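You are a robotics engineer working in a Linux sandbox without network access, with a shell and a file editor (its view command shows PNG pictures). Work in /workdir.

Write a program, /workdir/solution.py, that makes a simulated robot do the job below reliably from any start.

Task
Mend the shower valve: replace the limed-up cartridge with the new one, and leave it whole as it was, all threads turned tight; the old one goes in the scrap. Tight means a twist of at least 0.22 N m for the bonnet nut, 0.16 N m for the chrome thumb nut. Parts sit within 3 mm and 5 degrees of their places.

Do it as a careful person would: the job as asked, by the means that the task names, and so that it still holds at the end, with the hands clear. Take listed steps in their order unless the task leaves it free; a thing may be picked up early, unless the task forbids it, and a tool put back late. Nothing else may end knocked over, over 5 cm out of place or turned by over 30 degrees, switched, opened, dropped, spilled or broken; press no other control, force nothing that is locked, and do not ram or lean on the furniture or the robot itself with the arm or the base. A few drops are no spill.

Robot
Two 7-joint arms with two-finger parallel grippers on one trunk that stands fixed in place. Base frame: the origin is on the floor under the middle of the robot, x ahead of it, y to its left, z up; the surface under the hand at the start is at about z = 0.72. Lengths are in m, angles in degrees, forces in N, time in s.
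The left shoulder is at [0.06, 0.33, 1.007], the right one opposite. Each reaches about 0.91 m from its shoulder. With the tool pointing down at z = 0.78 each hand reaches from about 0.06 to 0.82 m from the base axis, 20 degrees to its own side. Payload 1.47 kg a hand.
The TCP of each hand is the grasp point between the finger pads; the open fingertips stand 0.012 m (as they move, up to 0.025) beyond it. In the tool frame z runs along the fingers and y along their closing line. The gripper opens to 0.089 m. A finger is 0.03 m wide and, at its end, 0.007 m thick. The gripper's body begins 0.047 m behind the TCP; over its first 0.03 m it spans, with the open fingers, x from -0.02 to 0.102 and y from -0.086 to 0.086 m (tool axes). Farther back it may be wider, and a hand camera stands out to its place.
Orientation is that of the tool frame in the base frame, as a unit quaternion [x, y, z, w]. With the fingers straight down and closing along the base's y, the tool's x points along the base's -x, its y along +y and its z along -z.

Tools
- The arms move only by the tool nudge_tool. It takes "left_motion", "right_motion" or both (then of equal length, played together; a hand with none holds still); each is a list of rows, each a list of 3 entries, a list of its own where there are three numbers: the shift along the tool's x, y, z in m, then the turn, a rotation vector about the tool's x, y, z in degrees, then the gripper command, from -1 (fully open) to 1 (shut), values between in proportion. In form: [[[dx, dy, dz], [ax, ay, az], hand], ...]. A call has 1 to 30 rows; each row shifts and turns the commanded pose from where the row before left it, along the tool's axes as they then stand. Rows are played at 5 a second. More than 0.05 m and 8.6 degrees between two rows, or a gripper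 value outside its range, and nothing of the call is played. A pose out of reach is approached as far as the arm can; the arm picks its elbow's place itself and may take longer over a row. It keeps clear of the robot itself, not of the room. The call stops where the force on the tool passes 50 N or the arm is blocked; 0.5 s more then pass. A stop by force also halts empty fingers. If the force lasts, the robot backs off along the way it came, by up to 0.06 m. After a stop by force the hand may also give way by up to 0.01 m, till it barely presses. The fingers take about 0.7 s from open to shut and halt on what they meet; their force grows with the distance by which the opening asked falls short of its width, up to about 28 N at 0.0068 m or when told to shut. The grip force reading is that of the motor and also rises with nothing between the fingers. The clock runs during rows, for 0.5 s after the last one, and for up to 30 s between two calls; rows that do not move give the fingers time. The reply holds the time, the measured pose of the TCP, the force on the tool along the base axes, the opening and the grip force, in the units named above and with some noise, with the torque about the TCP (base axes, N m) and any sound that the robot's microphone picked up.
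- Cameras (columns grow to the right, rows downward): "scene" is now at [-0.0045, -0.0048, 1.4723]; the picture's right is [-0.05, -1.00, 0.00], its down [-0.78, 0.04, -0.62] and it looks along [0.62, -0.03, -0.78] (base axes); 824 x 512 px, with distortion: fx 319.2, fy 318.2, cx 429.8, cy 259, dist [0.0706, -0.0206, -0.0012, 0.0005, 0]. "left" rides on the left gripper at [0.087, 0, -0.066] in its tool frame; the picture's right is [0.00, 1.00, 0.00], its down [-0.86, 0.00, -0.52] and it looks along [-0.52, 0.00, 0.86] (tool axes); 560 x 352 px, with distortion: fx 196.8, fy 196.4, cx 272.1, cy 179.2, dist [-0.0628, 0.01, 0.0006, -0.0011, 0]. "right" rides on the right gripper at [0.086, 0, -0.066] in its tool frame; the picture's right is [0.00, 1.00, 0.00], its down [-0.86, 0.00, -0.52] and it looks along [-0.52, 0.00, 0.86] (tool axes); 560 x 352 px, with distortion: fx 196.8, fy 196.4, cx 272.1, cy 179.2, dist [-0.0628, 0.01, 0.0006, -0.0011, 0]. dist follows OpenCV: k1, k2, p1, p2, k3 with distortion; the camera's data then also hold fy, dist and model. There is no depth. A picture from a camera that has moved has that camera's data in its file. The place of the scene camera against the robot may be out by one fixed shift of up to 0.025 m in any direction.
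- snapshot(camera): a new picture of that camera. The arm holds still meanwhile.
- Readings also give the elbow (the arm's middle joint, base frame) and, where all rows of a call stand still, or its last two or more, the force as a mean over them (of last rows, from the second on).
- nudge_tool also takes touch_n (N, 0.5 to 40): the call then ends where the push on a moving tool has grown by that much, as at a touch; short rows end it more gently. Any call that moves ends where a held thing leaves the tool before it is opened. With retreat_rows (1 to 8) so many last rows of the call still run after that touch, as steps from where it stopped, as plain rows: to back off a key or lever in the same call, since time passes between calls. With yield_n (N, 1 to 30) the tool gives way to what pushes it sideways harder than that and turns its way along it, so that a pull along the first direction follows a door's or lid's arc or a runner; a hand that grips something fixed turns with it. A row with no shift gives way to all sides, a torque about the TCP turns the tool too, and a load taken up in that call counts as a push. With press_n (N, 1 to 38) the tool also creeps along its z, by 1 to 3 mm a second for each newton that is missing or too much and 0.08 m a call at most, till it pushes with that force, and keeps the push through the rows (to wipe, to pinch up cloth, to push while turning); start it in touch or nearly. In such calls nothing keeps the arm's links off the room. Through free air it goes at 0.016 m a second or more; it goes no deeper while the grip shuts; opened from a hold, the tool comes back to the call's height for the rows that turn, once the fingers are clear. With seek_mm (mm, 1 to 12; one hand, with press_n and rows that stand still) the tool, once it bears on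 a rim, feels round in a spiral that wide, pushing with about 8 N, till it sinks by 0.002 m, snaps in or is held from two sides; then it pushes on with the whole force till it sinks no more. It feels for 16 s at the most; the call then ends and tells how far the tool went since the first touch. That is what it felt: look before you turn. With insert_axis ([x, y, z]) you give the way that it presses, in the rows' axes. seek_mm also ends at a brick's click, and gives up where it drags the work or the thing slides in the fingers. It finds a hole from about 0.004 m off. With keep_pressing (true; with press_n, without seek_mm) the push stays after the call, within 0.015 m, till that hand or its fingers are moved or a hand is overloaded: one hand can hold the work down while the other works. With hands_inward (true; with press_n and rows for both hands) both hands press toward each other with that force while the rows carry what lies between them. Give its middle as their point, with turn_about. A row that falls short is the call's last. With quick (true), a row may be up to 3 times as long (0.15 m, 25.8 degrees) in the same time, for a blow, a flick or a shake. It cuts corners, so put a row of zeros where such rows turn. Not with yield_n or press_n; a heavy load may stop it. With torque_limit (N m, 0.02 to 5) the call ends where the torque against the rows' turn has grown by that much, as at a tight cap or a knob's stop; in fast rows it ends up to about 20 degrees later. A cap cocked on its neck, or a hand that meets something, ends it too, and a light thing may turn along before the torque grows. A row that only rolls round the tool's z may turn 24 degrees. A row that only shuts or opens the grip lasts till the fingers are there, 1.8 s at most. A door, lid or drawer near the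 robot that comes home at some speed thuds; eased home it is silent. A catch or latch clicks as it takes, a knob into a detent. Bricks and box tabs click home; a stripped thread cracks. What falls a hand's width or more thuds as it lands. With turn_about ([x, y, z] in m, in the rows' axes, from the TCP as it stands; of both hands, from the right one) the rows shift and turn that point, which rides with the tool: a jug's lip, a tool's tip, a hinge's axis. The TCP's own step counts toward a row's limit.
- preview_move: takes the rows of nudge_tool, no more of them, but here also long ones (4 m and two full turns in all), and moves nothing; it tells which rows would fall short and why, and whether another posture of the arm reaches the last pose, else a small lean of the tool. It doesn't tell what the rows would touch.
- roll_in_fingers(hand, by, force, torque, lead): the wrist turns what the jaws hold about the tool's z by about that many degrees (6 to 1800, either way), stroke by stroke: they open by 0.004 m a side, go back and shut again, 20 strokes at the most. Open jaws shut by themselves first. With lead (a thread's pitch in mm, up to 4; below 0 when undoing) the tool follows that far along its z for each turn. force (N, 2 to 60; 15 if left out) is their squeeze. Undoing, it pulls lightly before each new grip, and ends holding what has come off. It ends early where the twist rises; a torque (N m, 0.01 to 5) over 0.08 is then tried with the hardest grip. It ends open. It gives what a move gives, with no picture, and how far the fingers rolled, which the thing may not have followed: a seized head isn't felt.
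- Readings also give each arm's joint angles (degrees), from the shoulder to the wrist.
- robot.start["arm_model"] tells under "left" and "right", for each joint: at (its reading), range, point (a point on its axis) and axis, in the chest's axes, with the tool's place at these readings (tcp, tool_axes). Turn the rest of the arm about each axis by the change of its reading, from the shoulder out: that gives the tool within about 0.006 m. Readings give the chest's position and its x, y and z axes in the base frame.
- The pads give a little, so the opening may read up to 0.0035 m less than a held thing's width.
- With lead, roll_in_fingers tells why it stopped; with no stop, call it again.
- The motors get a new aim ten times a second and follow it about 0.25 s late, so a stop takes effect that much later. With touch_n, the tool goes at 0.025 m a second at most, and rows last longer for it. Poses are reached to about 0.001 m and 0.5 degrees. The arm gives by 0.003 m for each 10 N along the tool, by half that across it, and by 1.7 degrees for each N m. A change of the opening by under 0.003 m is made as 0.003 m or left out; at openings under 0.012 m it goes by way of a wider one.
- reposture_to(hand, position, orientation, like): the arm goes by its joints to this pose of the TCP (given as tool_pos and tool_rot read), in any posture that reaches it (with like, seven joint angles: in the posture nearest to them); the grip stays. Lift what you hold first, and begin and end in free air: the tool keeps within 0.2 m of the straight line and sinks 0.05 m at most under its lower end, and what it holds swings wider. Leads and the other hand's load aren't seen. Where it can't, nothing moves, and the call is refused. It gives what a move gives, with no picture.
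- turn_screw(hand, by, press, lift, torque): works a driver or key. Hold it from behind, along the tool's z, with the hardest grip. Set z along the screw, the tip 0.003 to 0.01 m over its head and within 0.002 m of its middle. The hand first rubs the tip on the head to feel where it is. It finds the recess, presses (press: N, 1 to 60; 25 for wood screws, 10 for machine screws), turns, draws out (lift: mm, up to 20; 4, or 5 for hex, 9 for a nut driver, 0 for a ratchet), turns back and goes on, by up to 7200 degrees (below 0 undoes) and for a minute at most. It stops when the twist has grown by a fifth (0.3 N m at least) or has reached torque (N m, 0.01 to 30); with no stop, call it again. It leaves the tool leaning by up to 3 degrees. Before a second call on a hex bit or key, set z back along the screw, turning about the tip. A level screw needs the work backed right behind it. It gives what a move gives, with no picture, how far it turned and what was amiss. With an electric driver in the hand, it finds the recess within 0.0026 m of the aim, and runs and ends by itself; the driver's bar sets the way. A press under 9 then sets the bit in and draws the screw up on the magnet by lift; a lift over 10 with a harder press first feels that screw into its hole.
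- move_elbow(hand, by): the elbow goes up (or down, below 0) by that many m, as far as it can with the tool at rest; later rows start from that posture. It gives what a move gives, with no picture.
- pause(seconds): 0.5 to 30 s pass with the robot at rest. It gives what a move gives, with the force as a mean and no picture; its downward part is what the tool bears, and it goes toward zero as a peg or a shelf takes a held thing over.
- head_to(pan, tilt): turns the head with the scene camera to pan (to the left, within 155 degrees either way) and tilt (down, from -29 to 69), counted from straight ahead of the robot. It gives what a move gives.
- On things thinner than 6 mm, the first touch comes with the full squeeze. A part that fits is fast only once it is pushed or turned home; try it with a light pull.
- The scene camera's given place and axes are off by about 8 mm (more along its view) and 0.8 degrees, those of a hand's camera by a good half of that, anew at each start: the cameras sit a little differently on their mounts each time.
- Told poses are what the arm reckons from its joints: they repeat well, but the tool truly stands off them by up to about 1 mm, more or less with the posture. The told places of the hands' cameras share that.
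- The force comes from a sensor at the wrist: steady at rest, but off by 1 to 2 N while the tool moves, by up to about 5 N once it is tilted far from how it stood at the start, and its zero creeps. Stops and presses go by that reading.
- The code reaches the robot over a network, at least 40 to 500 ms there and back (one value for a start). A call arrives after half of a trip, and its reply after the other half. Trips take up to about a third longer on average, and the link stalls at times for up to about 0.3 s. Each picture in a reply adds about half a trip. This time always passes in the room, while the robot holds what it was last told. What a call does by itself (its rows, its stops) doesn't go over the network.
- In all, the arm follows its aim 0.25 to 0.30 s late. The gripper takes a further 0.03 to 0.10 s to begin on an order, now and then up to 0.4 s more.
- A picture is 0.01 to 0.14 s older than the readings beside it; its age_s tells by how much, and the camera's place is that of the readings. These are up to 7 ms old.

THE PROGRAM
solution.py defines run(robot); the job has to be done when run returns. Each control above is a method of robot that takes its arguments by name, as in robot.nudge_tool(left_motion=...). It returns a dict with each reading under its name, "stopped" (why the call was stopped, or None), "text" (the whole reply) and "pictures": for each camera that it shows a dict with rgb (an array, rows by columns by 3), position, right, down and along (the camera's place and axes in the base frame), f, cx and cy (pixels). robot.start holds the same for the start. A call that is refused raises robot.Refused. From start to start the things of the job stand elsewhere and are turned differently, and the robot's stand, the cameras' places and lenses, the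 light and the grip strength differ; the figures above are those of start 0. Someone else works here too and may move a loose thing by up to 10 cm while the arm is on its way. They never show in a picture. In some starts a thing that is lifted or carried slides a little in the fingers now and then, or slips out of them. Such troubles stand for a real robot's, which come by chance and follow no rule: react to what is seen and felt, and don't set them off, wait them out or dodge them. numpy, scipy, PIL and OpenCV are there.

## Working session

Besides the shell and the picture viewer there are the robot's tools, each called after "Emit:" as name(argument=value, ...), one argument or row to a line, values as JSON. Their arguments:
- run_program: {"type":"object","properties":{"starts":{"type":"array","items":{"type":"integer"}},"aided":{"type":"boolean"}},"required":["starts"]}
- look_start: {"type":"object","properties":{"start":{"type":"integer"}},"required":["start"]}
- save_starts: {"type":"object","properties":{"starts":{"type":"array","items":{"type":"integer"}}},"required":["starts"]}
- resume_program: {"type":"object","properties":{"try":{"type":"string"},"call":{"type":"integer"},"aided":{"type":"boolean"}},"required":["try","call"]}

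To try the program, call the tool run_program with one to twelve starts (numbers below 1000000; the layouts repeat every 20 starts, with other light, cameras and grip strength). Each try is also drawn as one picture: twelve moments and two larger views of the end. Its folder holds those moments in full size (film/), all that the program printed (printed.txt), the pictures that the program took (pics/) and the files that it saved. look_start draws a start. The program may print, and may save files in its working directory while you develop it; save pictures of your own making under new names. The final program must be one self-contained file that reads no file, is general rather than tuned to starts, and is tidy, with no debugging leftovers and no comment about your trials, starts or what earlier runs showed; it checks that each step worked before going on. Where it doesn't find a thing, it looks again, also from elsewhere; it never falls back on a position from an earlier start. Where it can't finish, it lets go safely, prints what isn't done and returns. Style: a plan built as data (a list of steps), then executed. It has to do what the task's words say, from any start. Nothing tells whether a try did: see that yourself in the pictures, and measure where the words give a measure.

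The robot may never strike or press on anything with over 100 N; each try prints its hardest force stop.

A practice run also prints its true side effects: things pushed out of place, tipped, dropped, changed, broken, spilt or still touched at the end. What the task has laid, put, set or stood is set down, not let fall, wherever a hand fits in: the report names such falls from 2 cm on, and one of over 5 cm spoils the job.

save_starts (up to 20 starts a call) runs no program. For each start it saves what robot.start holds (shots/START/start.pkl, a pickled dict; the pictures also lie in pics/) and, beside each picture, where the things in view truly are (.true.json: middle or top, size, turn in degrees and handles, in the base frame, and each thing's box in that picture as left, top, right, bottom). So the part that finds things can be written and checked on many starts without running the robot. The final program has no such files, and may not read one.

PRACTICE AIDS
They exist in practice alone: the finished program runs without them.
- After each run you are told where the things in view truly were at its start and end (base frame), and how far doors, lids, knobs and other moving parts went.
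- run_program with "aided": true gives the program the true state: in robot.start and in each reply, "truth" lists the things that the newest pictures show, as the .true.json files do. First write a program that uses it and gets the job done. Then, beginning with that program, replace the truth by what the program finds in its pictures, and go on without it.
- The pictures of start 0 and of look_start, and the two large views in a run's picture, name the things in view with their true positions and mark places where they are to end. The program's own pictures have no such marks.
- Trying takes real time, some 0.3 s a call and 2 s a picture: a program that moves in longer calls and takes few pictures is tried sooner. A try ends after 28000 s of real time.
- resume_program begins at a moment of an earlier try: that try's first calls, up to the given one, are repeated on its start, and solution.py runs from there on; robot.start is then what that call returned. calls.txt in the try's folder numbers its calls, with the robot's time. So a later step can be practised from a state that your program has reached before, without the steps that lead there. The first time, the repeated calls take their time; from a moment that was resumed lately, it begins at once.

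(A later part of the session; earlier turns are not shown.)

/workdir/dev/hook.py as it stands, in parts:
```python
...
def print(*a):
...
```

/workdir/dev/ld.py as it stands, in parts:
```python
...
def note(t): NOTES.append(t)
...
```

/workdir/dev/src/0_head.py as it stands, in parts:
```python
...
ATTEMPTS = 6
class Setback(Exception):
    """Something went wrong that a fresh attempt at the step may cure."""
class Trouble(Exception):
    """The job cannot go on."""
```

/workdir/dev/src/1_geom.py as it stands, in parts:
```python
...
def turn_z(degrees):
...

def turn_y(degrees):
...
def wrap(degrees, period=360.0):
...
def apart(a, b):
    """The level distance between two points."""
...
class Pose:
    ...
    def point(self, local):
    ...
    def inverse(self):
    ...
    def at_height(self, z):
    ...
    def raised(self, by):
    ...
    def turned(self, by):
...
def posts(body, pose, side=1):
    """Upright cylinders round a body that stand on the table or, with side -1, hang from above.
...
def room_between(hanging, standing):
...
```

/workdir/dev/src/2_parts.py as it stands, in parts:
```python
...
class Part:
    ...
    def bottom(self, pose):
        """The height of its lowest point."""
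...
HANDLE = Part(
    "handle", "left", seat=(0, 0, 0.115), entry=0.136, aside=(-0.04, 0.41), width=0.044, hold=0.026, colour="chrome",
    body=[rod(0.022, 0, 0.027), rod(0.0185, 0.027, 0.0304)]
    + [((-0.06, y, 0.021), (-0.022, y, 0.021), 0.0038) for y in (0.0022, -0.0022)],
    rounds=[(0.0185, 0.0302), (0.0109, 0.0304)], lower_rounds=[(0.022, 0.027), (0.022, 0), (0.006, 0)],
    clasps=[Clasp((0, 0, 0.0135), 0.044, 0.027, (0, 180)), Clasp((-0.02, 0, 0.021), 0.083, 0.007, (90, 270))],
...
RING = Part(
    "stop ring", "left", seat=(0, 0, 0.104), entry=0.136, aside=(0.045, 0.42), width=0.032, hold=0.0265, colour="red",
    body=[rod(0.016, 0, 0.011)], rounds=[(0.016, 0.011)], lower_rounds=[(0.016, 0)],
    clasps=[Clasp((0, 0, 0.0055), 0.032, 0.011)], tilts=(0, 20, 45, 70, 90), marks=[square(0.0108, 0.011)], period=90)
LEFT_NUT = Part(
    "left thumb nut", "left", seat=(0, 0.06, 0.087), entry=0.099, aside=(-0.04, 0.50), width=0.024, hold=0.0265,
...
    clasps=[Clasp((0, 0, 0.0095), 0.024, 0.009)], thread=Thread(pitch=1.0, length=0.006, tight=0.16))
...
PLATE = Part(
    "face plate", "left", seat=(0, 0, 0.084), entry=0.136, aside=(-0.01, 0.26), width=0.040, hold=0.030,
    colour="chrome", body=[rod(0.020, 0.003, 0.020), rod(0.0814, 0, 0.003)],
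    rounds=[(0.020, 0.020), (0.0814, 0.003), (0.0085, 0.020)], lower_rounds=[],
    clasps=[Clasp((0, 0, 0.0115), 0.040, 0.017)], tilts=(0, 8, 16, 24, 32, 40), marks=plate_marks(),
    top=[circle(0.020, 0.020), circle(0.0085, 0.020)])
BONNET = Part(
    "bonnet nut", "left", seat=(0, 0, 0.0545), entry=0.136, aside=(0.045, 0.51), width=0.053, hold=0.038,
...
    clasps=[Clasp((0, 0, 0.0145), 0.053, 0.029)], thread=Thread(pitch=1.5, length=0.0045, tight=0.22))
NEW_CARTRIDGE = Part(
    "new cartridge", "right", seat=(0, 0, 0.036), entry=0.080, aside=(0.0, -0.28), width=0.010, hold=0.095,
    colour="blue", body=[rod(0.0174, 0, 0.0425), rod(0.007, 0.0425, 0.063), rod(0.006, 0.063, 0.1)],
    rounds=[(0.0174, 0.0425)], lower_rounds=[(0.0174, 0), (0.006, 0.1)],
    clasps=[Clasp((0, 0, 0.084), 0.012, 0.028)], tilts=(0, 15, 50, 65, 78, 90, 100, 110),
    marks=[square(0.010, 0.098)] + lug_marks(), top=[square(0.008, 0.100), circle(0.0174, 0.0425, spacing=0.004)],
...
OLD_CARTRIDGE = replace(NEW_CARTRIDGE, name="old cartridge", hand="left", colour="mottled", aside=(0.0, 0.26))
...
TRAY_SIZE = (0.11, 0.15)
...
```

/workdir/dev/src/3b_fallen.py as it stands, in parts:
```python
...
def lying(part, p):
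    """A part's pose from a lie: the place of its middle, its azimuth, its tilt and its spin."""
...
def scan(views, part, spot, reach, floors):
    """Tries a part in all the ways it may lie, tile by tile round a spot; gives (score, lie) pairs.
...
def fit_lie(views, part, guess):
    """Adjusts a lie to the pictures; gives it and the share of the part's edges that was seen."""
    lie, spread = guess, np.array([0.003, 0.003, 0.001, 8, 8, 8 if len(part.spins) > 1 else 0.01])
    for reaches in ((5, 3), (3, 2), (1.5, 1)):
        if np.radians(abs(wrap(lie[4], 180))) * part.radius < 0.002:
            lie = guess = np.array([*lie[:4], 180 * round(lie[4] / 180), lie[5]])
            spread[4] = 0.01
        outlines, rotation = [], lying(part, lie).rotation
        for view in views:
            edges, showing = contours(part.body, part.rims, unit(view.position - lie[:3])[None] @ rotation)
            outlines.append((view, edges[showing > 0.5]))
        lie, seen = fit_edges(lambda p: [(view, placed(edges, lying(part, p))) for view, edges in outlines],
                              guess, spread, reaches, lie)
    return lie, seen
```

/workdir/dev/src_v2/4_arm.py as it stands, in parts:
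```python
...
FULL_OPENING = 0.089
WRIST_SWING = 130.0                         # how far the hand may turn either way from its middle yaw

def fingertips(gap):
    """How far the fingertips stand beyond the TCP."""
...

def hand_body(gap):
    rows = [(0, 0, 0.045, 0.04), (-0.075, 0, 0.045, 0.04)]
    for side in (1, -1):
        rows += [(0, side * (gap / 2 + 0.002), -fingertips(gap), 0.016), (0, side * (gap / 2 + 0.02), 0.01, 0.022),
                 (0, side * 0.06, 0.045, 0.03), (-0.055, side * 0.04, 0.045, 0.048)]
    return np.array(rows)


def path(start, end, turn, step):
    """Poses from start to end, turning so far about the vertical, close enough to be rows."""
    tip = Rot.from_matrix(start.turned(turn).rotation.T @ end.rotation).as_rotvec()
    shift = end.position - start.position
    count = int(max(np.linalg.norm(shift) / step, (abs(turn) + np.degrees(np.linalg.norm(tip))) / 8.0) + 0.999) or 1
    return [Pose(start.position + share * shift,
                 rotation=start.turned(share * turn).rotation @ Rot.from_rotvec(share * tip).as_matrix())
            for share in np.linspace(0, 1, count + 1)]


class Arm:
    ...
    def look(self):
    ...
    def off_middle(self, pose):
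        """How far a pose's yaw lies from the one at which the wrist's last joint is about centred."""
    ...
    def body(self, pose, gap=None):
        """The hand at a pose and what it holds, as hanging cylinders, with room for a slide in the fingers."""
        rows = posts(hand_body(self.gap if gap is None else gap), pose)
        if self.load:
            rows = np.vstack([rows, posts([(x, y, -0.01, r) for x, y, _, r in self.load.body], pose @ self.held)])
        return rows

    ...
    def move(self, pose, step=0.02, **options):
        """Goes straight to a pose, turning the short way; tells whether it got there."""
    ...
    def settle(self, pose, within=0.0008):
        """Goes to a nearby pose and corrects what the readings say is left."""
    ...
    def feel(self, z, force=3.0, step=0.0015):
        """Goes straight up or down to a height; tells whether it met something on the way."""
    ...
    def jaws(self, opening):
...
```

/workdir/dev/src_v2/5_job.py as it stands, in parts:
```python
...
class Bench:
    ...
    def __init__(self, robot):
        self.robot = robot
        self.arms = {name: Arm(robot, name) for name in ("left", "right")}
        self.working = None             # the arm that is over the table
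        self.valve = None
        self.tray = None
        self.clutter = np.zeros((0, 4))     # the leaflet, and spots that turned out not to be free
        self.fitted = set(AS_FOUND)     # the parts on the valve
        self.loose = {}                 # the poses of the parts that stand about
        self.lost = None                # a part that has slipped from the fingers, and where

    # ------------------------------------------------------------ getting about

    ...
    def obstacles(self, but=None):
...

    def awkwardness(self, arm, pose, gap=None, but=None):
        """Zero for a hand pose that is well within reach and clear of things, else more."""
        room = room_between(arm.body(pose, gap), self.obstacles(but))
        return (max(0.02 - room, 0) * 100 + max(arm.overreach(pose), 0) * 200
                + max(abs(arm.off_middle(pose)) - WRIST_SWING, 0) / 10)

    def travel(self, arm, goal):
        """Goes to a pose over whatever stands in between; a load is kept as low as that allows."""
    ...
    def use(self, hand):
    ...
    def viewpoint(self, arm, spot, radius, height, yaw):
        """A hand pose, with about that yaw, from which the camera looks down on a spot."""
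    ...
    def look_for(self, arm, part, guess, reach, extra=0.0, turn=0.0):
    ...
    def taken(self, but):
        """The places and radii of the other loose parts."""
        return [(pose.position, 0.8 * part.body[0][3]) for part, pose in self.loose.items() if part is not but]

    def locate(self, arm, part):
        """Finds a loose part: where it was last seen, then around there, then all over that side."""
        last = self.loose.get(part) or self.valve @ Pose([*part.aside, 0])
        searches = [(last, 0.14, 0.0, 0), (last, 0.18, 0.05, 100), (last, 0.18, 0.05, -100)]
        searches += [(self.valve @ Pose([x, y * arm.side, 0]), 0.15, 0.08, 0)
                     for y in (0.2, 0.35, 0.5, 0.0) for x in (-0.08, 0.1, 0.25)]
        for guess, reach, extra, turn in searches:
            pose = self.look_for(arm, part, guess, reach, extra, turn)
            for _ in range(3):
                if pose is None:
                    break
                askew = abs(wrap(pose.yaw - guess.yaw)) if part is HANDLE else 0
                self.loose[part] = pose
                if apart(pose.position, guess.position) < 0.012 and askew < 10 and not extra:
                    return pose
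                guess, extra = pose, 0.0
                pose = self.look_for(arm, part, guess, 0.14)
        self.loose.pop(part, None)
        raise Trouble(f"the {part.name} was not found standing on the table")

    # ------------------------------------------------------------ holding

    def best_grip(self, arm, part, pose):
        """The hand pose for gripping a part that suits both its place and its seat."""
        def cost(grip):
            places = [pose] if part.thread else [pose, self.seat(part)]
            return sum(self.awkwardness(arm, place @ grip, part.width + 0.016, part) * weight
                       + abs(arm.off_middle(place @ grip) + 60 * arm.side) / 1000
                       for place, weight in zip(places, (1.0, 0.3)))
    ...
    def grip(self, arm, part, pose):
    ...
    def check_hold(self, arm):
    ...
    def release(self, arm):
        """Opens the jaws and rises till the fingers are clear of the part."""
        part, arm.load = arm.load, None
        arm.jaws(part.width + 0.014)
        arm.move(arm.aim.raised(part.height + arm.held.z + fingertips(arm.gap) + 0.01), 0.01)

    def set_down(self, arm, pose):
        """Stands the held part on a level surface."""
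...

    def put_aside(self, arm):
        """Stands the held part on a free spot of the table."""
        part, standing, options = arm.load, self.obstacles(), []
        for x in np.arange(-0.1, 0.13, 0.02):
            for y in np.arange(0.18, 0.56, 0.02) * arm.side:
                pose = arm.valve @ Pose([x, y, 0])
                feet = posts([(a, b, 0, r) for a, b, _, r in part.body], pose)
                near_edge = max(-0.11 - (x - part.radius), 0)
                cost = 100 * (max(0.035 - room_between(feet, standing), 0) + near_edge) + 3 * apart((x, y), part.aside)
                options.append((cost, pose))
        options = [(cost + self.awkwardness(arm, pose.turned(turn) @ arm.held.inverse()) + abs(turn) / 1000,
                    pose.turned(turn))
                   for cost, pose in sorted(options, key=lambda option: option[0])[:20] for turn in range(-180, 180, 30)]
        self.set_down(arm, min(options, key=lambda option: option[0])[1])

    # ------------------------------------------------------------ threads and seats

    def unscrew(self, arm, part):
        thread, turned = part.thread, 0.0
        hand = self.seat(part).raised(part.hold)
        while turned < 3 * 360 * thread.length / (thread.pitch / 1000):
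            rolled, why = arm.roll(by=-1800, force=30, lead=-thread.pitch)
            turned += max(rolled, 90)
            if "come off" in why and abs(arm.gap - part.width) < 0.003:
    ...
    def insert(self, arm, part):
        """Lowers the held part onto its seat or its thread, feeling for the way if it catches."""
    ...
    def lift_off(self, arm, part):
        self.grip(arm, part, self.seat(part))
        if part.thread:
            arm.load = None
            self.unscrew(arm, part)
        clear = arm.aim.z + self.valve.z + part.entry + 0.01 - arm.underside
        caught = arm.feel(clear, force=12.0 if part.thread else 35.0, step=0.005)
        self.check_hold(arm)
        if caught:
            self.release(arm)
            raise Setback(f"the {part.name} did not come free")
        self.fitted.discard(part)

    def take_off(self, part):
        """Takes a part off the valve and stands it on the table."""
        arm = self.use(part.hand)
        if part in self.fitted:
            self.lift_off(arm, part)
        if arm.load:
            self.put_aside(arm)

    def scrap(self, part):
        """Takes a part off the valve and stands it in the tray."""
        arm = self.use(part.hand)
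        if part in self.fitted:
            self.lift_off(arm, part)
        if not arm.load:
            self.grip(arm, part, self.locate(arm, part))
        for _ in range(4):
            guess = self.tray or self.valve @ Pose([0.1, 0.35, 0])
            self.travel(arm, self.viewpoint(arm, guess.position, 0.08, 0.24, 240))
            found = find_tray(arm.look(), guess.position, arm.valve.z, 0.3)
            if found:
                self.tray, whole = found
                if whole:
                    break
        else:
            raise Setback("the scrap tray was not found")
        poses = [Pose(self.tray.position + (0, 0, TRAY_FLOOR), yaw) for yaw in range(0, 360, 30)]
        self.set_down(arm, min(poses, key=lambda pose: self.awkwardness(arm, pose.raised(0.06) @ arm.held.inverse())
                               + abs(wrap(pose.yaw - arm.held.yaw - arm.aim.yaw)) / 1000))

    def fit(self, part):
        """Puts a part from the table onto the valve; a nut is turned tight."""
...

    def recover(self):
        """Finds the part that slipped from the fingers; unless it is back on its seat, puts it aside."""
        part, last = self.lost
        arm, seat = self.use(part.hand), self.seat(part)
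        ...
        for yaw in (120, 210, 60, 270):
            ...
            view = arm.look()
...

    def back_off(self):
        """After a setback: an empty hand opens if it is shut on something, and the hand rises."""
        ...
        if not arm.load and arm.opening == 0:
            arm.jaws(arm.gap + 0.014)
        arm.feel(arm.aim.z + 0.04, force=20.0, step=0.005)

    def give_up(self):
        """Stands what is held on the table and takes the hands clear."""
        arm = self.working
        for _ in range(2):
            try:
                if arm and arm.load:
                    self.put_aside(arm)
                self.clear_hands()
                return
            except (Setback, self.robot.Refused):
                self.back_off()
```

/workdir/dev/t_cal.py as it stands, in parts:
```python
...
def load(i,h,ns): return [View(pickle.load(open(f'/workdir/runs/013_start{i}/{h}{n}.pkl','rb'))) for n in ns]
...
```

```bash
cd /workdir/dev; python3 - <<'E'
p='src/3b_fallen.py'; s=open(p).read()
s=s.replace('''    """Adjusts a lie to the pictures; gives it and the share of the part's edges that was seen."""''','''    """Adjusts a lie to the pictures; gives it, the share of its edges that was seen and its merit."""''')
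s=s.replace('''    return lie, seen
''','''    flat = spread[4] < 1
    return lie, seen, (seen - 0.25 + 0.1 * flat) * sum(len(edges) for _, edges in outlines) ** 0.7


def likeliest_lie(views, part, sightings):
    """The best fit from among the first sightings, and the share of its edges that was seen."""
    return max((fit_lie(views, part, lie) for _, lie in sightings[:10]), key=lambda fit: fit[2])[:2]


def distinct(sightings, part, count):
    """The best sighting at each of so many places."""
    chosen = []
    for score, lie in sightings:
        if len(chosen) < count and all(np.linalg.norm(lie[:3] - other[:3]) > part.body[0][2] for _, other in chosen):
            chosen.append((score, lie))
    return chosen
''')
open(p,'w').write(s)

p='src/4_arm.py'; s=open(p).read()
a=s.index('def hand_body('); b=s.index('def path(')
s=s[:a]+'''def hand_body(gap):
    rods = [rod(0.04, 0.045, 0.06), rod(0.04, 0.045, 0.06, x=-0.075), rod(0.05, 0.1, 0.2), rod(0.09, 0.24, 0.3)]
    for side in (1, -1):
        rods += [rod(0.016, -fingertips(gap), -0.01, y=side * (gap / 2 + 0.002)),
                 rod(0.022, 0.01, 0.02, y=side * (gap / 2 + 0.02)),
                 rod(0.03, 0.045, 0.06, y=side * 0.06), rod(0.048, 0.045, 0.06, -0.055, side * 0.04)]
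    return rods


'''+s[b:]
s=s.replace('''        rows = posts(hand_body(self.gap if gap is None else gap), pose)
        if self.load:
            rows = np.vstack([rows, posts([(x, y, -0.01, r) for x, y, _, r in self.load.body], pose @ self.held)])
''','''        rows = posts(hand_body(self.gap if gap is None else gap), pose, -1)
        if self.load:
            rows = np.vstack([rows, posts(self.load.body, (pose @ self.held).raised(-0.01), -1)])
''')
s=s.replace('as hanging cylinders, with room','as hanging posts, with room')
s=s.replace('''WRIST_SWING = 130.0 ''','''PITCHES = (-30.0, 62.0)                     # between which the hand clears the table, its camera rising
WRIST_SWING = 130.0 ''')
s=s.replace('''def path(start, end, turn, step):''','''def regrips(part, pose, floor):
    """Ways to take a fallen part and, by pitching the hand, set it down more nearly upright.

    Gives (cost, the hand's pose, the width to grip, the hand's pitch when setting down)."""
    ahead, deep = (a.ravel() for a in np.meshgrid(np.arange(-0.01, 0.011, 0.002), np.arange(-0.003, 0.016, 0.001)))

    def corner_below(rotation, width):
        """How far the lowest corner of a finger lies under the clasp's centre."""
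        up = rotation[2]
        return deep * up[2] + 0.015 * abs(up[0]) + ahead * up[0] + (width / 2 + 0.008) * abs(up[1])

    for clasp in part.clasps:
        along = np.linspace(-0.5, 0.5, 15)[:, None] * clasp.length
        for yaw, angle in product(clasp.yaws, range(-180, 180, 5)):
            rotation = pose.rotation @ turn_z(yaw) @ turn_y(angle)
            pitch, roll = np.degrees(np.arctan2(-rotation[2, 0], rotation[2, 2])), np.degrees(np.arcsin(rotation[2, 1]))
            if not PITCHES[0] - 2 < pitch < 45 or abs(roll) > 25:
                continue
            on_pad = np.mean((np.abs(ahead - along * np.sin(np.radians(angle))) < 0.0135)
                             & (deep + along * np.cos(np.radians(angle)) > 0.001), axis=0) * clasp.length
            room = pose.point(clasp.centre)[2] - corner_below(rotation, clasp.width) - floor
            for tilt in (0, 90, -90, 180):
                end = float(np.clip(wrap(angle + tilt), *PITCHES))
                short, laid = abs(wrap(angle + tilt) - end), Pose(rotation=turn_y(end - angle) @ turn_z(-yaw))
                if short > 15:
                    continue
                drop = corner_below(turn_y(end), clasp.width) - (laid.point(clasp.centre)[2] - part.bottom(laid))
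                costs = (0.004 / (on_pad + 1e-6) + 1000 * np.maximum(0.001 - room, 0) + 30 * np.maximum(0.004 - room, 0)
                         + 40 * np.maximum(drop + 0.004, 0) + 10 * np.abs(ahead) + 10 * np.abs(deep - 0.01))
                best = np.argmin(costs)
                cost = (costs[best] + abs(tilt) / 60 + short / 25 + (abs(pitch) + abs(end) + 3 * abs(roll)) / 300
                        + 30 * (laid.point(part.middle)[2] - part.bottom(laid)))
                tcp = Pose([-ahead[best], 0, fingertips(clasp.width) - deep[best]])
                yield cost, Pose(pose.point(clasp.centre), rotation=rotation) @ tcp, clasp.width, end


def path(start, end, turn, step):''')
open(p,'w').write(s)

p='src/5_job.py'; s=open(p).read()
# locate
a=s.index('    def locate('); b=s.index('    # ------------------------------------------------------------ holding')
s=s[:a]+'''    def locate(self, arm, part):
        """Finds a part that stands on the table, at or near the place where it was last seen."""
        last = self.loose.get(part) or self.valve @ Pose([*part.aside, 0])
        for reach, extra, turn in ((0.14, 0.0, 0), (0.18, 0.05, 100), (0.18, 0.05, -100)):
            guess, pose = last, self.look_for(arm, part, last, reach, extra, turn)
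            for _ in range(3):
                if pose is None:
                    break
                askew = abs(wrap(pose.yaw - guess.yaw)) if part is HANDLE else 0
                self.loose[part] = pose
                if apart(pose.position, guess.position) < 0.012 and askew < 10 and not extra:
                    return pose
                guess, extra = pose, 0.0
                pose = self.look_for(arm, part, guess, 0.14)
        self.loose.pop(part, None)
        self.lost = part, last
        raise Setback(f"the {part.name} no longer stands where it stood")

'''+s[b:]
# put aside
a=s.index('    def put_aside('); b=s.index('    # ------------------------------------------------------------ threads and seats')
s=s[:a]+'''    def free_spot(self, arm, rotation):
        """A pose, clear of all else, in which the held part rests on the table with that rotation but for its yaw."""
        part, standing, options = arm.load, self.obstacles(), []
        laid = Pose(rotation=rotation)
        laid = laid.raised(-part.bottom(laid))
        hand = laid @ arm.held.inverse()
        lean, nearest = np.sin(np.radians(hand.tilt)), -0.11 if laid.tilt < 10 else -0.05
        for x, y in product(np.arange(-0.1, 0.13, 0.02), np.arange(0.18, 0.56, 0.02) * arm.side):
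            spot = arm.valve @ Pose([x, y, 0])
            room = room_between(posts(part.body, spot @ laid, -1), standing)
            cost = 100 * (max(0.035 - room, 0) + max(nearest - x + part.radius, 0)) + 3 * apart((x, y), part.aside)
            options.append((cost, spot))
        spots = sorted(options, key=lambda option: option[0])[:20 + int(40 * lean)]
        options = []
        for (cost, spot), turn in product(spots, range(-180, 180, 30)):
            there = spot.turned(turn) @ hand
            sideways = abs(abs(arm.off_middle(there)) - 70) / 60
            options.append((cost + self.awkwardness(arm, there) + abs(turn) / 1000 + lean * sideways, spot.turned(turn)))
        return min(options, key=lambda option: option[0])[1] @ laid

    def put_aside(self, arm):
        """Stands the held part on a free spot of the table."""
        self.set_down(arm, self.free_spot(arm, np.eye(3)))

'''+s[b:]
a=s.index('    def recover('); b=s.index('    def back_off(')
s=s[:a]+'''    def floors(self, part):
        """A function that lists the heights on which a fallen part may rest near a place."""
        standing, seat = self.obstacles(), self.seat(part)
        standing = standing[(standing[:, 3] > 0.015) & (standing[:, 2] < self.valve.z + 0.14)]

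        def near(place):
            heights = [self.valve.z, *standing[np.hypot(*(standing[:, :2] - place).T) < standing[:, 3] + 0.02, 2]]
            if apart(place, seat.position) < 0.015 + 0.45 * part.span:
                heights += list(np.append(np.arange(seat.z, self.valve.z + part.entry, 0.008), self.valve.z + part.entry))
            heights = np.sort(heights)
            return heights[np.diff(heights, prepend=0) > 0.0035]

        return near

    def sightings(self, arm, part, spot, reach, height):
        """Looks at a spot from three sides; gives the pictures and what in them may be a fallen part."""
        views, middle = [], -arm.off_middle(Pose(spot))
        for turn in (-105, 0, 105):
            self.travel(arm, self.viewpoint(arm, spot, 0.75 * (height + 0.066), height, middle + turn))
            views.append(arm.look())
        others = [(other, self.seat(other)) for other in self.fitted - {OLD_CARTRIDGE, NEW_CARTRIDGE}]
        others = [(pose.point(other.middle), other.body[0][2]) for other, pose in others + list(self.loose.items())]
        found = [(score, lie) for score, lie in scan(views, part, spot, reach, self.floors(part))
                 if all(np.linalg.norm(lie[:3] - place) > 0.8 * radius for place, radius in others)]
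        return views, found

    def search(self, arm, part, last):
        """Finds a part however it lies, round its last place first and then all over the arm's side."""
        table = self.valve.z
        spots = [self.valve.point([x, y * arm.side, 0]) for x, y in product((0.0, 0.22), (-0.2, 0.05, 0.3, 0.5))]
        best, best_seen = None, 0.42
        for spot in [last.at_height(table).position] + sorted(spots, key=lambda spot: apart(spot, last.position)):
            views, found = self.sightings(arm, part, spot, 0.2, 0.21)
            fits = sorted((fit_lie(views, part, lie) for _, lie in distinct(found, part, 8)), key=lambda fit: -fit[1])
            note(f"wide {[(f[0].round(3).tolist(), round(f[1], 2)) for f in fits[:4]]}")
            for lie, seen, _ in fits[:3]:
                if seen < 0.35:
                    break
                foot = np.array([*lie[:2], max(part.bottom(lying(part, lie)), table)])
                views, found = self.sightings(arm, part, foot, 0.6 * part.span, max(0.09, 1.6 * part.span))
                lie, seen = likeliest_lie(views, part, found) if found else (None, 0.0)
                note(f"close {lie is not None and lie.round(4).tolist()} {seen:.2f}")
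                if seen > best_seen:
                    best, best_seen = lying(part, lie), seen
                if seen > 0.55:
                    break
            if best:
                return best
        raise Trouble(f"the {part.name} was not found")

    def turn_up(self, arm, part, pose):
        """Takes a fallen part and sets it on a free spot, upright or else on its side."""
        options = sorted(regrips(part, pose, part.bottom(pose)), key=lambda option: option[0])[:300]
        if not options:
            raise Trouble(f"the {part.name} lies so that it cannot be gripped")
        cost, hand, width, pitch = min(options, key=lambda option: (
            option[0] + self.awkwardness(arm, option[1], option[2] + 0.014) + self.whim.uniform(0, 0.1)))
        note(f"regrip {cost:.2f} awk {self.awkwardness(arm, hand, width + 0.014):.2f} tilt {hand.tilt:.0f} width {width} end {pitch} contact {(hand.inverse() @ pose).point(part.clasps[0].centre).round(4)}")
        arm.jaws(width + 0.014)
        self.travel(arm, hand.raised(0.04))
        arm.settle(hand.raised(0.04))
        if arm.feel(hand.z, force=3.0, step=0.002) and arm.pose.z > hand.z + 0.003:
            raise Setback(f"the fingers met something on their way down to the {part.name}")
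        arm.jaws(0.0)
        if abs(arm.gap - width) > 0.005:
            raise Setback(f"the fingers did not close on the {part.name}")
        arm.load, arm.held = part, arm.pose.inverse() @ pose
        try:
            self.lift_clear(arm, 12.0)
            there = self.free_spot(arm, turn_y(pitch) @ arm.held.rotation) @ arm.held.inverse()
            self.travel(arm, there.raised(0.03))
            arm.feel(there.z + 0.01, force=3.0, step=0.004) or arm.feel(there.z - 0.005, force=2.0, step=0.001)
            self.check_hold(arm)
        finally:
            if arm.load:
                self.lost = part, arm.pose @ arm.held
                self.release(arm)

    def recover(self):
        """Finds the lost part and brings it upright onto the table, unless it has fallen where it may stay."""
        part = self.lost[0]
        arm, seat = self.use(part.hand), self.seat(part)
        for _ in range(2 * ATTEMPTS):
            pose = self.search(arm, *self.lost)
            upright = pose.tilt < 4 or part is RING and pose.tilt > 176
            if upright and apart(pose.position, seat.position) < 0.004 and pose.z < seat.z + 0.008:
                self.fitted.add(part)
            elif upright and pose.z < self.valve.z + 0.005 or part is OLD_CARTRIDGE and self.in_tray(part, pose):
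                self.loose[part] = pose
            else:
                self.lost = part, pose
                self.turn_up(arm, part, pose)
                continue
            self.lost = None
            return
        raise Trouble(f"the {part.name} could not be stood upright")

'''+s[b:]
s=s.replace('''        self.lost = None                # a part that has slipped from the fingers, and where
''','''        self.lost = None                # a part that has slipped from the fingers, and where
        self.whim = np.random.default_rng(0)    # so that a second attempt differs from the first
''')
s=s.replace('''        arm.jaws(part.width + 0.014)
        arm.move(arm.aim.raised(part.height + arm.held.z + fingertips(arm.gap) + 0.01), 0.01)
''','''        arm.jaws(arm.gap + 0.014)
        top = posts(part.body, arm.pose @ arm.held)[:, 2].max()
        arm.move(arm.aim.raised(top + 0.01 - arm.body(arm.pose)[:, 2].min()), 0.01)

    def lift_clear(self, arm, force):
        """Lifts the held part straight up, off the valve if it is on it; lets go if it is caught."""
        part, rise = arm.load, 0.015
        if apart((arm.pose @ arm.held).position, self.seat(part).position) < 0.02:
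            rise = max(rise, self.valve.z + part.entry + 0.01 - arm.underside)
        caught = arm.feel(arm.aim.z + rise, force, step=0.005)
        self.check_hold(arm)
        if caught:
            self.release(arm)
            raise Setback(f"the {part.name} did not come free")
        self.fitted.discard(part)
''')
a=s.index('        clear = arm.aim.z + self.valve.z + part.entry'); b=s.index('    def take_off(')
s=s[:a]+'''        self.lift_clear(arm, 12.0 if part.thread else 35.0)

'''+s[b:]
s=s.replace('''    def awkwardness(self''','''    def in_tray(self, part, pose):
        if self.tray is None or part.bottom(pose) > self.tray.z + 0.01:
            return False
        rows = posts(part.body, self.tray.inverse() @ pose)
        return bool(np.all(np.abs(rows[:, :2]) < np.array(TRAY_SIZE) / 2))

    def awkwardness(self''')
s=s.replace('''        if not arm.load:
            self.grip(arm, part, self.locate(arm, part))
        for _ in range(4):''','''        if not arm.load:
            if self.in_tray(part, self.loose[part]):
                return
            self.grip(arm, part, self.locate(arm, part))
        for _ in range(4):''')
s=s.replace('0.8 * part.body[0][3]','0.8 * part.body[0][2]')
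open(p,'w').write(s)
E
grep -n "body\[" src/*.py; python3 - <<'E'
import sys; sys.path.insert(0,'/workdir/dev')
from ld import *
for part,tilts in ((LEFT_NUT,[(180,0),(90,0),(50,0),(125,0),(0,0)]),(RING,[(90,0),(30,0)]),(BONNET,[(180,0),(90,0),(40,0)]),(PLATE,[(17,0)]),(NEW_CARTRIDGE,[(90,0),(105,0),(0,0)]),(HANDLE,[(180,0),(90,74),(20,0)])):
    for tilt,spin in tilts:
        pose=lying(part,[0,0,0,0,tilt,spin]); pose=pose.raised(-part.bottom(pose)); t0=time.time()
        O=sorted(regrips(part,pose,0),key=lambda o:o[0]); cost,hand,w,end=O[0]; held=hand.inverse()@pose
        laid=Pose(rotation=turn_y(end)@held.rotation); laid=laid.raised(-part.bottom(laid)); h2=laid@held.inverse()
        cor=lambda h:min(h.point([sx*0.015,sy*(w/2+0.004),-fingertips(w)])[2] for sx in(1,-1) for sy in (1,-1))
        c=[c for c in part.clasps if c.width==w][0]; k=held.point(c.centre)
        print('%-15s t%3d n%4d %.1fs cost %.2f pitch %.0f tilt %.0f end %.0f -> t%.0f w%.3f u %.1f d %.1f corner %.1f -> %.1f'%(part.name,tilt,len(O),time.time()-t0,cost,np.degrees(np.arctan2(-hand.rotation[2,0],hand.rotation[2,2])),hand.tilt,end,laid.tilt,w,1000*k[0],1000*(k[2]+fingertips(w)),1000*cor(hand),1000*cor(h2)))
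E
```

```text
src/2_parts.py:56:        return np.mean(self.body[0][:2], axis=0)
src/3b_fallen.py:57:        layers, patch = edge_layers(view, 0.3 * step * scale), (int(2 * part.body[0][2] * scale),) * 2
src/3b_fallen.py:108:        if len(chosen) < count and all(np.linalg.norm(lie[:3] - other[:3]) > part.body[0][2] for _, other in chosen):
src/5_job.py:160:        return [(pose.position, 0.8 * part.body[0][2]) for part, pose in self.loose.items() if part is not but]
src/5_job.py:475:        others = [(pose.point(other.middle), other.body[0][2]) for other, pose in others + list(self.loose.items())]
left thumb nut  t180 n 456 0.1s cost 3.95 pitch -30 tilt 30 end 60 -> t90 w0.024 u -10.0 d 1.0 corner 1.1 -> -10.2
left thumb nut  t 90 n 121 0.1s cost 2.07 pitch 45 tilt 45 end -30 -> t15 w0.024 u 4.0 d 4.0 corner 1.4 -> -1.7
left thumb nut  t 50 n 224 0.1s cost 1.09 pitch 0 tilt 0 end 50 -> t0 w0.024 u 10.0 d 4.0 corner 8.4 -> 3.1
left thumb nut  t125 n 224 0.1s cost 2.49 pitch 15 tilt 15 end -20 -> t90 w0.024 u 0.0 d 3.0 corner 5.6 -> 4.1
left thumb nut  t  0 n 456 0.1s cost 0.80 pitch -0 tilt 0 end 0 -> t0 w0.024 u 0.0 d 6.0 corner 3.5 -> 3.5
stop ring       t 90 n 121 0.1s cost 1.79 pitch -25 tilt 29 end 62 -> t3 w0.032 u 0.0 d 3.0 corner 2.1 -> -8.3
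stop ring       t 30 n 303 0.1s cost 0.94 pitch 30 tilt 30 end 0 -> t0 w0.032 u 6.0 d 5.0 corner 3.9 -> 0.5
bonnet nut      t180 n 456 0.1s cost 2.88 pitch -30 tilt 30 end 60 -> t90 w0.053 u -6.0 d 7.0 corner 3.9 -> 4.9
bonnet nut      t 90 n 121 0.1s cost 1.20 pitch -30 tilt 33 end 60 -> t0 w0.053 u 6.0 d 5.0 corner 4.4 -> 4.2
bonnet nut      t 40 n 224 0.1s cost 0.74 pitch 40 tilt 40 end 0 -> t0 w0.053 u 0.0 d 10.0 corner 10.9 -> 4.5
face plate      t 17 n 491 0.1s cost 0.71 pitch 17 tilt 17 end 0 -> t0 w0.040 u -0.0 d 8.0 corner 22.8 -> 3.5
new cartridge   t 90 n 121 0.1s cost 1.38 pitch -30 tilt 33 end 60 -> t0 w0.012 u -0.0 d 6.0 corner 2.5 -> 68.0
new cartridge   t105 n 127 0.1s cost 1.96 pitch -30 tilt 30 end 62 -> t13 w0.012 u -6.0 d 5.0 corner 1.1 -> 64.9
new cartridge   t  0 n 456 0.1s cost 0.82 pitch -0 tilt 0 end 0 -> t0 w0.012 u 0.0 d 10.0 corner 74.0 -> 74.0
handle          t180 n  76 0.0s cost 2.71 pitch -30 tilt 30 end 60 -> t90 w0.044 u 0.0 d 8.0 corner 2.5 -> 5.0
handle          t 90 n  40 0.0s cost 1.51 pitch -30 tilt 34 end 60 -> t0 w0.083 u 0.0 d 3.0 corner 5.3 -> 6.5
handle          t 20 n  79 0.0s cost 0.67 pitch 20 tilt 20 end 0 -> t0 w0.044 u 0.0 d 9.0 corner 6.6 -> 4.5/workdir/dev/src/4_arm.py:41: RuntimeWarning: invalid value encountered in arcsin
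  pitch, roll = np.degrees(np.arctan2(-rotation[2, 0], rotation[2, 2])), np.degrees(np.arcsin(rotation[2, 1]))
```

```bash
cd /workdir/dev; wc -l src/*; cat src/0_head.py src/1_geom.py src/2_parts.py
```

```text
   27 src/0_head.py
  149 src/1_geom.py
  144 src/2_parts.py
  298 src/3a_pictures.py
  110 src/3b_fallen.py
  192 src/4_arm.py
  571 src/5_job.py
   47 src/6_plan.py
 1538 total
"""Mends the shower valve: strips it, swaps its cartridge and builds it up again.

Lengths are in m, angles in degrees, forces in N. All frames have z up. A part's frame lies in
the middle of its underside, the valve's on the table under its stem with the lever along -x.
A hand's frame lies at the TCP; its jaws close along y and its camera sits on the -x side.
"""
import re
from dataclasses import dataclass, field, replace
from itertools import compress, product

import cv2
import numpy as np
from scipy.ndimage import maximum_filter1d
from scipy.optimize import least_squares
from scipy.spatial.transform import Rotation as Rot

TABLE_HEIGHT = 0.72     # roughly; each hand feels for the exact height
ATTEMPTS = 6


class Setback(Exception):
    """Something went wrong that a fresh attempt at the step may cure."""


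class Trouble(Exception):
    """The job cannot go on."""


# ---------------------------------------------------------------- geometry

def turn_z(degrees):
    return Rot.from_euler("z", degrees, degrees=True).as_matrix()


def turn_y(degrees):
    return Rot.from_euler("y", degrees, degrees=True).as_matrix()


def heading(degrees):
    return np.array([np.cos(np.radians(degrees)), np.sin(np.radians(degrees)), 0.0])


def bearing(vector):
    return float(np.degrees(np.arctan2(vector[1], vector[0])))


def wrap(degrees, period=360.0):
    return (degrees + period / 2) % period - period / 2


def apart(a, b):
    """The level distance between two points."""
    return float(np.hypot(a[0] - b[0], a[1] - b[1]))


def unit(vectors):
    return vectors / (np.linalg.norm(vectors, axis=-1, keepdims=True) + 1e-12)


class Pose:
    def __init__(self, position=(0.0, 0.0, 0.0), yaw=0.0, rotation=None):
        self.position = np.array(position, float)
        self.rotation = turn_z(yaw) if rotation is None else rotation

    def __matmul__(self, other):
        return Pose(self.point(other.position), rotation=self.rotation @ other.rotation)

    def point(self, local):
        return self.position + np.asarray(local, float) @ self.rotation.T

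    def inverse(self):
        return Pose(-self.position @ self.rotation, rotation=self.rotation.T)

    def moved_to(self, position):
        return Pose(position, rotation=self.rotation)

    def at_height(self, z):
        return self.moved_to([*self.position[:2], z])

    def raised(self, by):
        return self.at_height(self.z + by)

    def turned(self, by):
        return Pose(self.position, rotation=turn_z(by) @ self.rotation)

    @property
    def z(self):
        return self.position[2]

    @property
    def yaw(self):
        r = self.rotation
        return bearing([r[0, 0] + r[1, 1], r[1, 0] - r[0, 1]])

    @property
    def tilt(self):
        return float(np.degrees(np.arccos(np.clip(self.rotation[2, 2], -1, 1))))


def circle(radius, z, centre=(0.0, 0.0), start=0.0, end=360.0, spacing=0.002):
    """An outline is an array of rows: a point and the edge's direction there."""
    count = max(12, int(np.radians(end - start) * radius / spacing))
    a = np.radians(start + (end - start) * (np.arange(count) + 0.5) / count)
    return np.stack([centre[0] + radius * np.cos(a), centre[1] + radius * np.sin(a),
                     0 * a + z, -np.sin(a), np.cos(a), 0 * a], axis=1)


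def line(start, end, spacing=0.001):
    start, end = np.array(start, float), np.array(end, float)
    length = np.linalg.norm(end - start)
    count = max(2, int(length / spacing))
    share = (np.arange(count)[:, None] + 0.5) / count
    return np.hstack([start + share * (end - start), np.tile((end - start) / length, (count, 1))])


def placed(outline, pose):
    return np.hstack([pose.point(outline[:, :3]), outline[:, 3:] @ pose.rotation.T])


def square(side, z):
    half, reach = side / 2, side / 2 - 0.0012
    edge = line((half, -reach, z), (half, reach, z), 0.0008)
    return np.vstack([placed(edge, Pose(yaw=90 * k)) for k in range(4)])


def rod(radius, bottom, top, x=0.0, y=0.0):
    """A body is a list of rods, each with two ends and a radius. This one is upright."""
    return (x, y, bottom), (x, y, top), radius


def posts(body, pose, side=1):
    """Upright cylinders round a body that stand on the table or, with side -1, hang from above.

    A row holds x, y, the height of the free end and the radius."""
    rows = []
    for *ends, radius in body:
        start, end = sorted(pose.point(ends), key=lambda point: -side * point[2])
        level = apart(start, end)
        bulge = side * radius * level / np.linalg.norm(end - start)
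        rows += [(x, y, z + bulge, radius) for x, y, z in np.linspace(start, end, int(level / radius + 1.8))]
    return np.array(rows)


def gaps(hanging, standing):
    """The level and upright gaps between two sets of posts."""
    offset = hanging[:, None] - standing[None]
    return np.hypot(offset[..., 0], offset[..., 1]) - hanging[:, None, 3] - standing[None, :, 3], offset[..., 2]


def room_between(hanging, standing):
    return float(np.maximum(*gaps(hanging, standing)).min())


def rise_to_clear(hanging, standing, margin):
    beside, above = gaps(hanging, standing)
    return margin - float(above[beside < margin].min())


def contours(body, rims, sights):
    """For each line of sight to a body: its rims and the sides of its rods, and how well each row shows."""
    edges = [np.broadcast_to(rims, (len(sights), *rims.shape))]
    for start, end, radius in body:
        spine = line(start, end, 0.002)
        aside = np.pad(radius * unit(np.cross(spine[0, 3:], sights)), ((0, 0), (0, 3)))[:, None]
        edges += [spine + aside, spine - aside]
    edges, sights = np.concatenate(edges, axis=1), sights[:, None]
    showing = np.linalg.norm(np.cross(edges[..., 3:], sights), axis=-1)
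    for start, end, radius in body:
        span, offset = np.subtract(end, start), edges[..., :3] - start
        along, climb = offset @ unit(span), sights @ unit(span) + 1e-9
        off_axis, drift = offset - along[..., None] * unit(span), sights - climb[..., None] * unit(span)
        enter, leave = np.sort([(0.0005 - along) / climb, (np.linalg.norm(span) - 0.0005 - along) / climb], axis=0)
        nearest = np.clip(-np.sum(off_axis * drift, axis=-1) / np.sum(drift ** 2, axis=-1), enter.clip(0), leave)
        within = np.linalg.norm(off_axis + nearest[..., None] * drift, axis=-1) < radius - 0.0005
        showing *= ~(within & (leave > 0))
    return edges, showing


# ---------------------------------------------------------------- the valve and its parts

ALL_ROUND = tuple(range(0, 360, 15))


@dataclass(frozen=True)
class Thread:
    pitch: float    # mm
    length: float   # from where it catches to where it is home
    tight: float    # the twist asked for, N m


@dataclass(frozen=True)
class Clasp:
    """A way to grip a fallen part: the jaws touch it along two lines that run with its axis."""
    centre: tuple
    width: float
    length: float
    yaws: tuple = ALL_ROUND


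@dataclass(frozen=True, eq=False)
class Part:
    name: str
    hand: str
    seat: tuple                 # its place in the valve's frame
    entry: float                # the height of its underside where it first meets the valve
    aside: tuple                # where it is best put down, in the valve's frame
    width: float                # across the grip
    hold: float                 # the height of the TCP in the grip
    colour: str
    body: list                  # rods, the main one first
    rounds: list                # radius and height of circular edges, the top face's outer one first
    lower_rounds: list          # those that show when it has fallen over
    clasps: list
    tilts: tuple = (0, 20, 45, 70, 90, 110, 135, 160, 180)      # at which it may come to rest
    spins: tuple = (0,)                                         # about its own axis, where that matters
    marks: list = field(default_factory=list)                   # edges that show how it is turned
    top: list = None            # edges that show between the fingers, if not all of these do
    period: float = 360.0       # the turn after which it looks the same
    grips: tuple = ALL_ROUND    # the hand's yaws against it
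    thread: Thread = None

    @property
    def height(self):
        return max(end[2] for _, end, _ in self.body)

    @property
    def radius(self):
        return max(np.hypot(x, y) + radius for (x, y, _), _, radius in self.body)

    @property
    def middle(self):
        return np.mean(self.body[0][:2], axis=0)

    @property
    def span(self):
        """How far it reaches from its middle."""
        return max(self.radius, self.height - self.middle[2])

    @property
    def outline(self):
        return np.vstack([circle(r, z, spacing=max(0.002, r / 14)) for r, z in self.rounds] + self.marks)

    @property
    def rims(self):
        return np.vstack([circle(r, z) for r, z in self.rounds + self.lower_rounds])

    def bottom(self, pose):
        """The height of its lowest point."""
        return posts(self.body, pose, -1)[:, 2].min()


ARC_RADIUS = 0.0615     # of the red and blue arcs on the face plate, 45 degrees to either side of x
FACE_HEIGHT = 0.087     # of that face over the table
BOARD_HEIGHT = 0.02


def plate_marks():
    marks = [circle(0.0057, 0.003, (-0.0647, 0.0), spacing=0.0015)]
    for side in (1, -1):
        marks += [circle(radius, 0.003, start=45 * side - 21, end=45 * side + 21) for radius in (0.0573, 0.0658)]
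        marks += [line(*(heading(side * end) * radius + (0, 0, 0.003) for radius in (0.0588, 0.0643)))
                  for end in (22, 68)]
    return marks


def lug_marks():
    sides = [line((-0.0184, y, 0.0355), (-0.021, y, 0.0355), 0.0004) for y in (0.0036, -0.0036)]
    return sides + [line((-0.0215, -0.003, 0.0355), (-0.0215, 0.003, 0.0355), 0.0003)]


def lever_marks():
    sides = [line((-0.026, y, 0.025), (-0.058, y, 0.025), 0.002) for y in (0.004, -0.004)]
    return sides + [line((-0.06, -0.003, 0.025), (-0.06, 0.003, 0.025))]


HANDLE = Part(
    "handle", "left", seat=(0, 0, 0.115), entry=0.136, aside=(-0.04, 0.41), width=0.044, hold=0.026, colour="chrome",
    body=[rod(0.022, 0, 0.027), rod(0.0185, 0.027, 0.0304)]
    + [((-0.06, y, 0.021), (-0.022, y, 0.021), 0.0038) for y in (0.0022, -0.0022)],
    rounds=[(0.0185, 0.0302), (0.0109, 0.0304)], lower_rounds=[(0.022, 0.027), (0.022, 0), (0.006, 0)],
    clasps=[Clasp((0, 0, 0.0135), 0.044, 0.027, (0, 180)), Clasp((-0.02, 0, 0.021), 0.083, 0.007, (90, 270))],
    tilts=(0, 20, 90, 160, 180), spins=(0, 74, 180, -74), marks=lever_marks(),
    grips=(0, 15, 30, 150, 165, 180, 195, 210, 330, 345))
RING = Part(
    "stop ring", "left", seat=(0, 0, 0.104), entry=0.136, aside=(0.045, 0.42), width=0.032, hold=0.0265, colour="red",
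    body=[rod(0.016, 0, 0.011)], rounds=[(0.016, 0.011)], lower_rounds=[(0.016, 0)],
    clasps=[Clasp((0, 0, 0.0055), 0.032, 0.011)], tilts=(0, 20, 45, 70, 90), marks=[square(0.0108, 0.011)], period=90)
LEFT_NUT = Part(
    "left thumb nut", "left", seat=(0, 0.06, 0.087), entry=0.099, aside=(-0.04, 0.50), width=0.024, hold=0.0265,
    colour="chrome", body=[rod(0.012, 0.005, 0.014), rod(0.0082, 0, 0.005)],
    rounds=[(0.012, 0.014), (0.0028, 0.014)], lower_rounds=[(0.012, 0.005), (0.0082, 0), (0.0035, 0)],
    clasps=[Clasp((0, 0, 0.0095), 0.024, 0.009)], thread=Thread(pitch=1.0, length=0.006, tight=0.16))
RIGHT_NUT = replace(LEFT_NUT, name="right thumb nut", hand="right", seat=(0, -0.06, 0.087), aside=(0.0, -0.26))
PLATE = Part(
    "face plate", "left", seat=(0, 0, 0.084), entry=0.136, aside=(-0.01, 0.26), width=0.040, hold=0.030,
    colour="chrome", body=[rod(0.020, 0.003, 0.020), rod(0.0814, 0, 0.003)],
    rounds=[(0.020, 0.020), (0.0814, 0.003), (0.0085, 0.020)], lower_rounds=[],
    clasps=[Clasp((0, 0, 0.0115), 0.040, 0.017)], tilts=(0, 8, 16, 24, 32, 40), marks=plate_marks(),
    top=[circle(0.020, 0.020), circle(0.0085, 0.020)])
BONNET = Part(
    "bonnet nut", "left", seat=(0, 0, 0.0545), entry=0.136, aside=(0.045, 0.51), width=0.053, hold=0.038,
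    colour="brass", body=[rod(0.0266, 0, 0.029)],
    rounds=[(0.0262, 0.029), (0.010, 0.029)], lower_rounds=[(0.0271, 0), (0.023, 0)],
    clasps=[Clasp((0, 0, 0.0145), 0.053, 0.029)], thread=Thread(pitch=1.5, length=0.0045, tight=0.22))
NEW_CARTRIDGE = Part(
    "new cartridge", "right", seat=(0, 0, 0.036), entry=0.080, aside=(0.0, -0.28), width=0.010, hold=0.095,
    colour="blue", body=[rod(0.0174, 0, 0.0425), rod(0.007, 0.0425, 0.063), rod(0.006, 0.063, 0.1)],
    rounds=[(0.0174, 0.0425)], lower_rounds=[(0.0174, 0), (0.006, 0.1)],
    clasps=[Clasp((0, 0, 0.084), 0.012, 0.028)], tilts=(0, 15, 50, 65, 78, 90, 100, 110),
    marks=[square(0.010, 0.098)] + lug_marks(), top=[square(0.008, 0.100), circle(0.0174, 0.0425, spacing=0.004)],
    grips=(0, 90, 180, 270))
OLD_CARTRIDGE = replace(NEW_CARTRIDGE, name="old cartridge", hand="left", colour="mottled", aside=(0.0, 0.26))
AS_FOUND = (OLD_CARTRIDGE, BONNET, PLATE, LEFT_NUT, RIGHT_NUT, RING, HANDLE)

VALVE_BODY = ([rod(0.027, 0, 0.075), rod(0.008, 0, 0.099, y=0.06), rod(0.008, 0, 0.099, y=-0.06),
               ((0, -0.12, 0.035), (0, 0.12, 0.035), 0.018)]
              + [rod(0.035, 0, BOARD_HEIGHT, x, y) for x in (-0.028, 0.028) for y in np.linspace(-0.113, 0.113, 7)])
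TRAY_SIZE = (0.11, 0.15)
TRAY_FLOOR = 0.004
TRAY_BODY = [rod(0.035, 0, 0.03, x, y) for x in (-0.028, 0.028) for y in (-0.048, 0.0, 0.048)]
```

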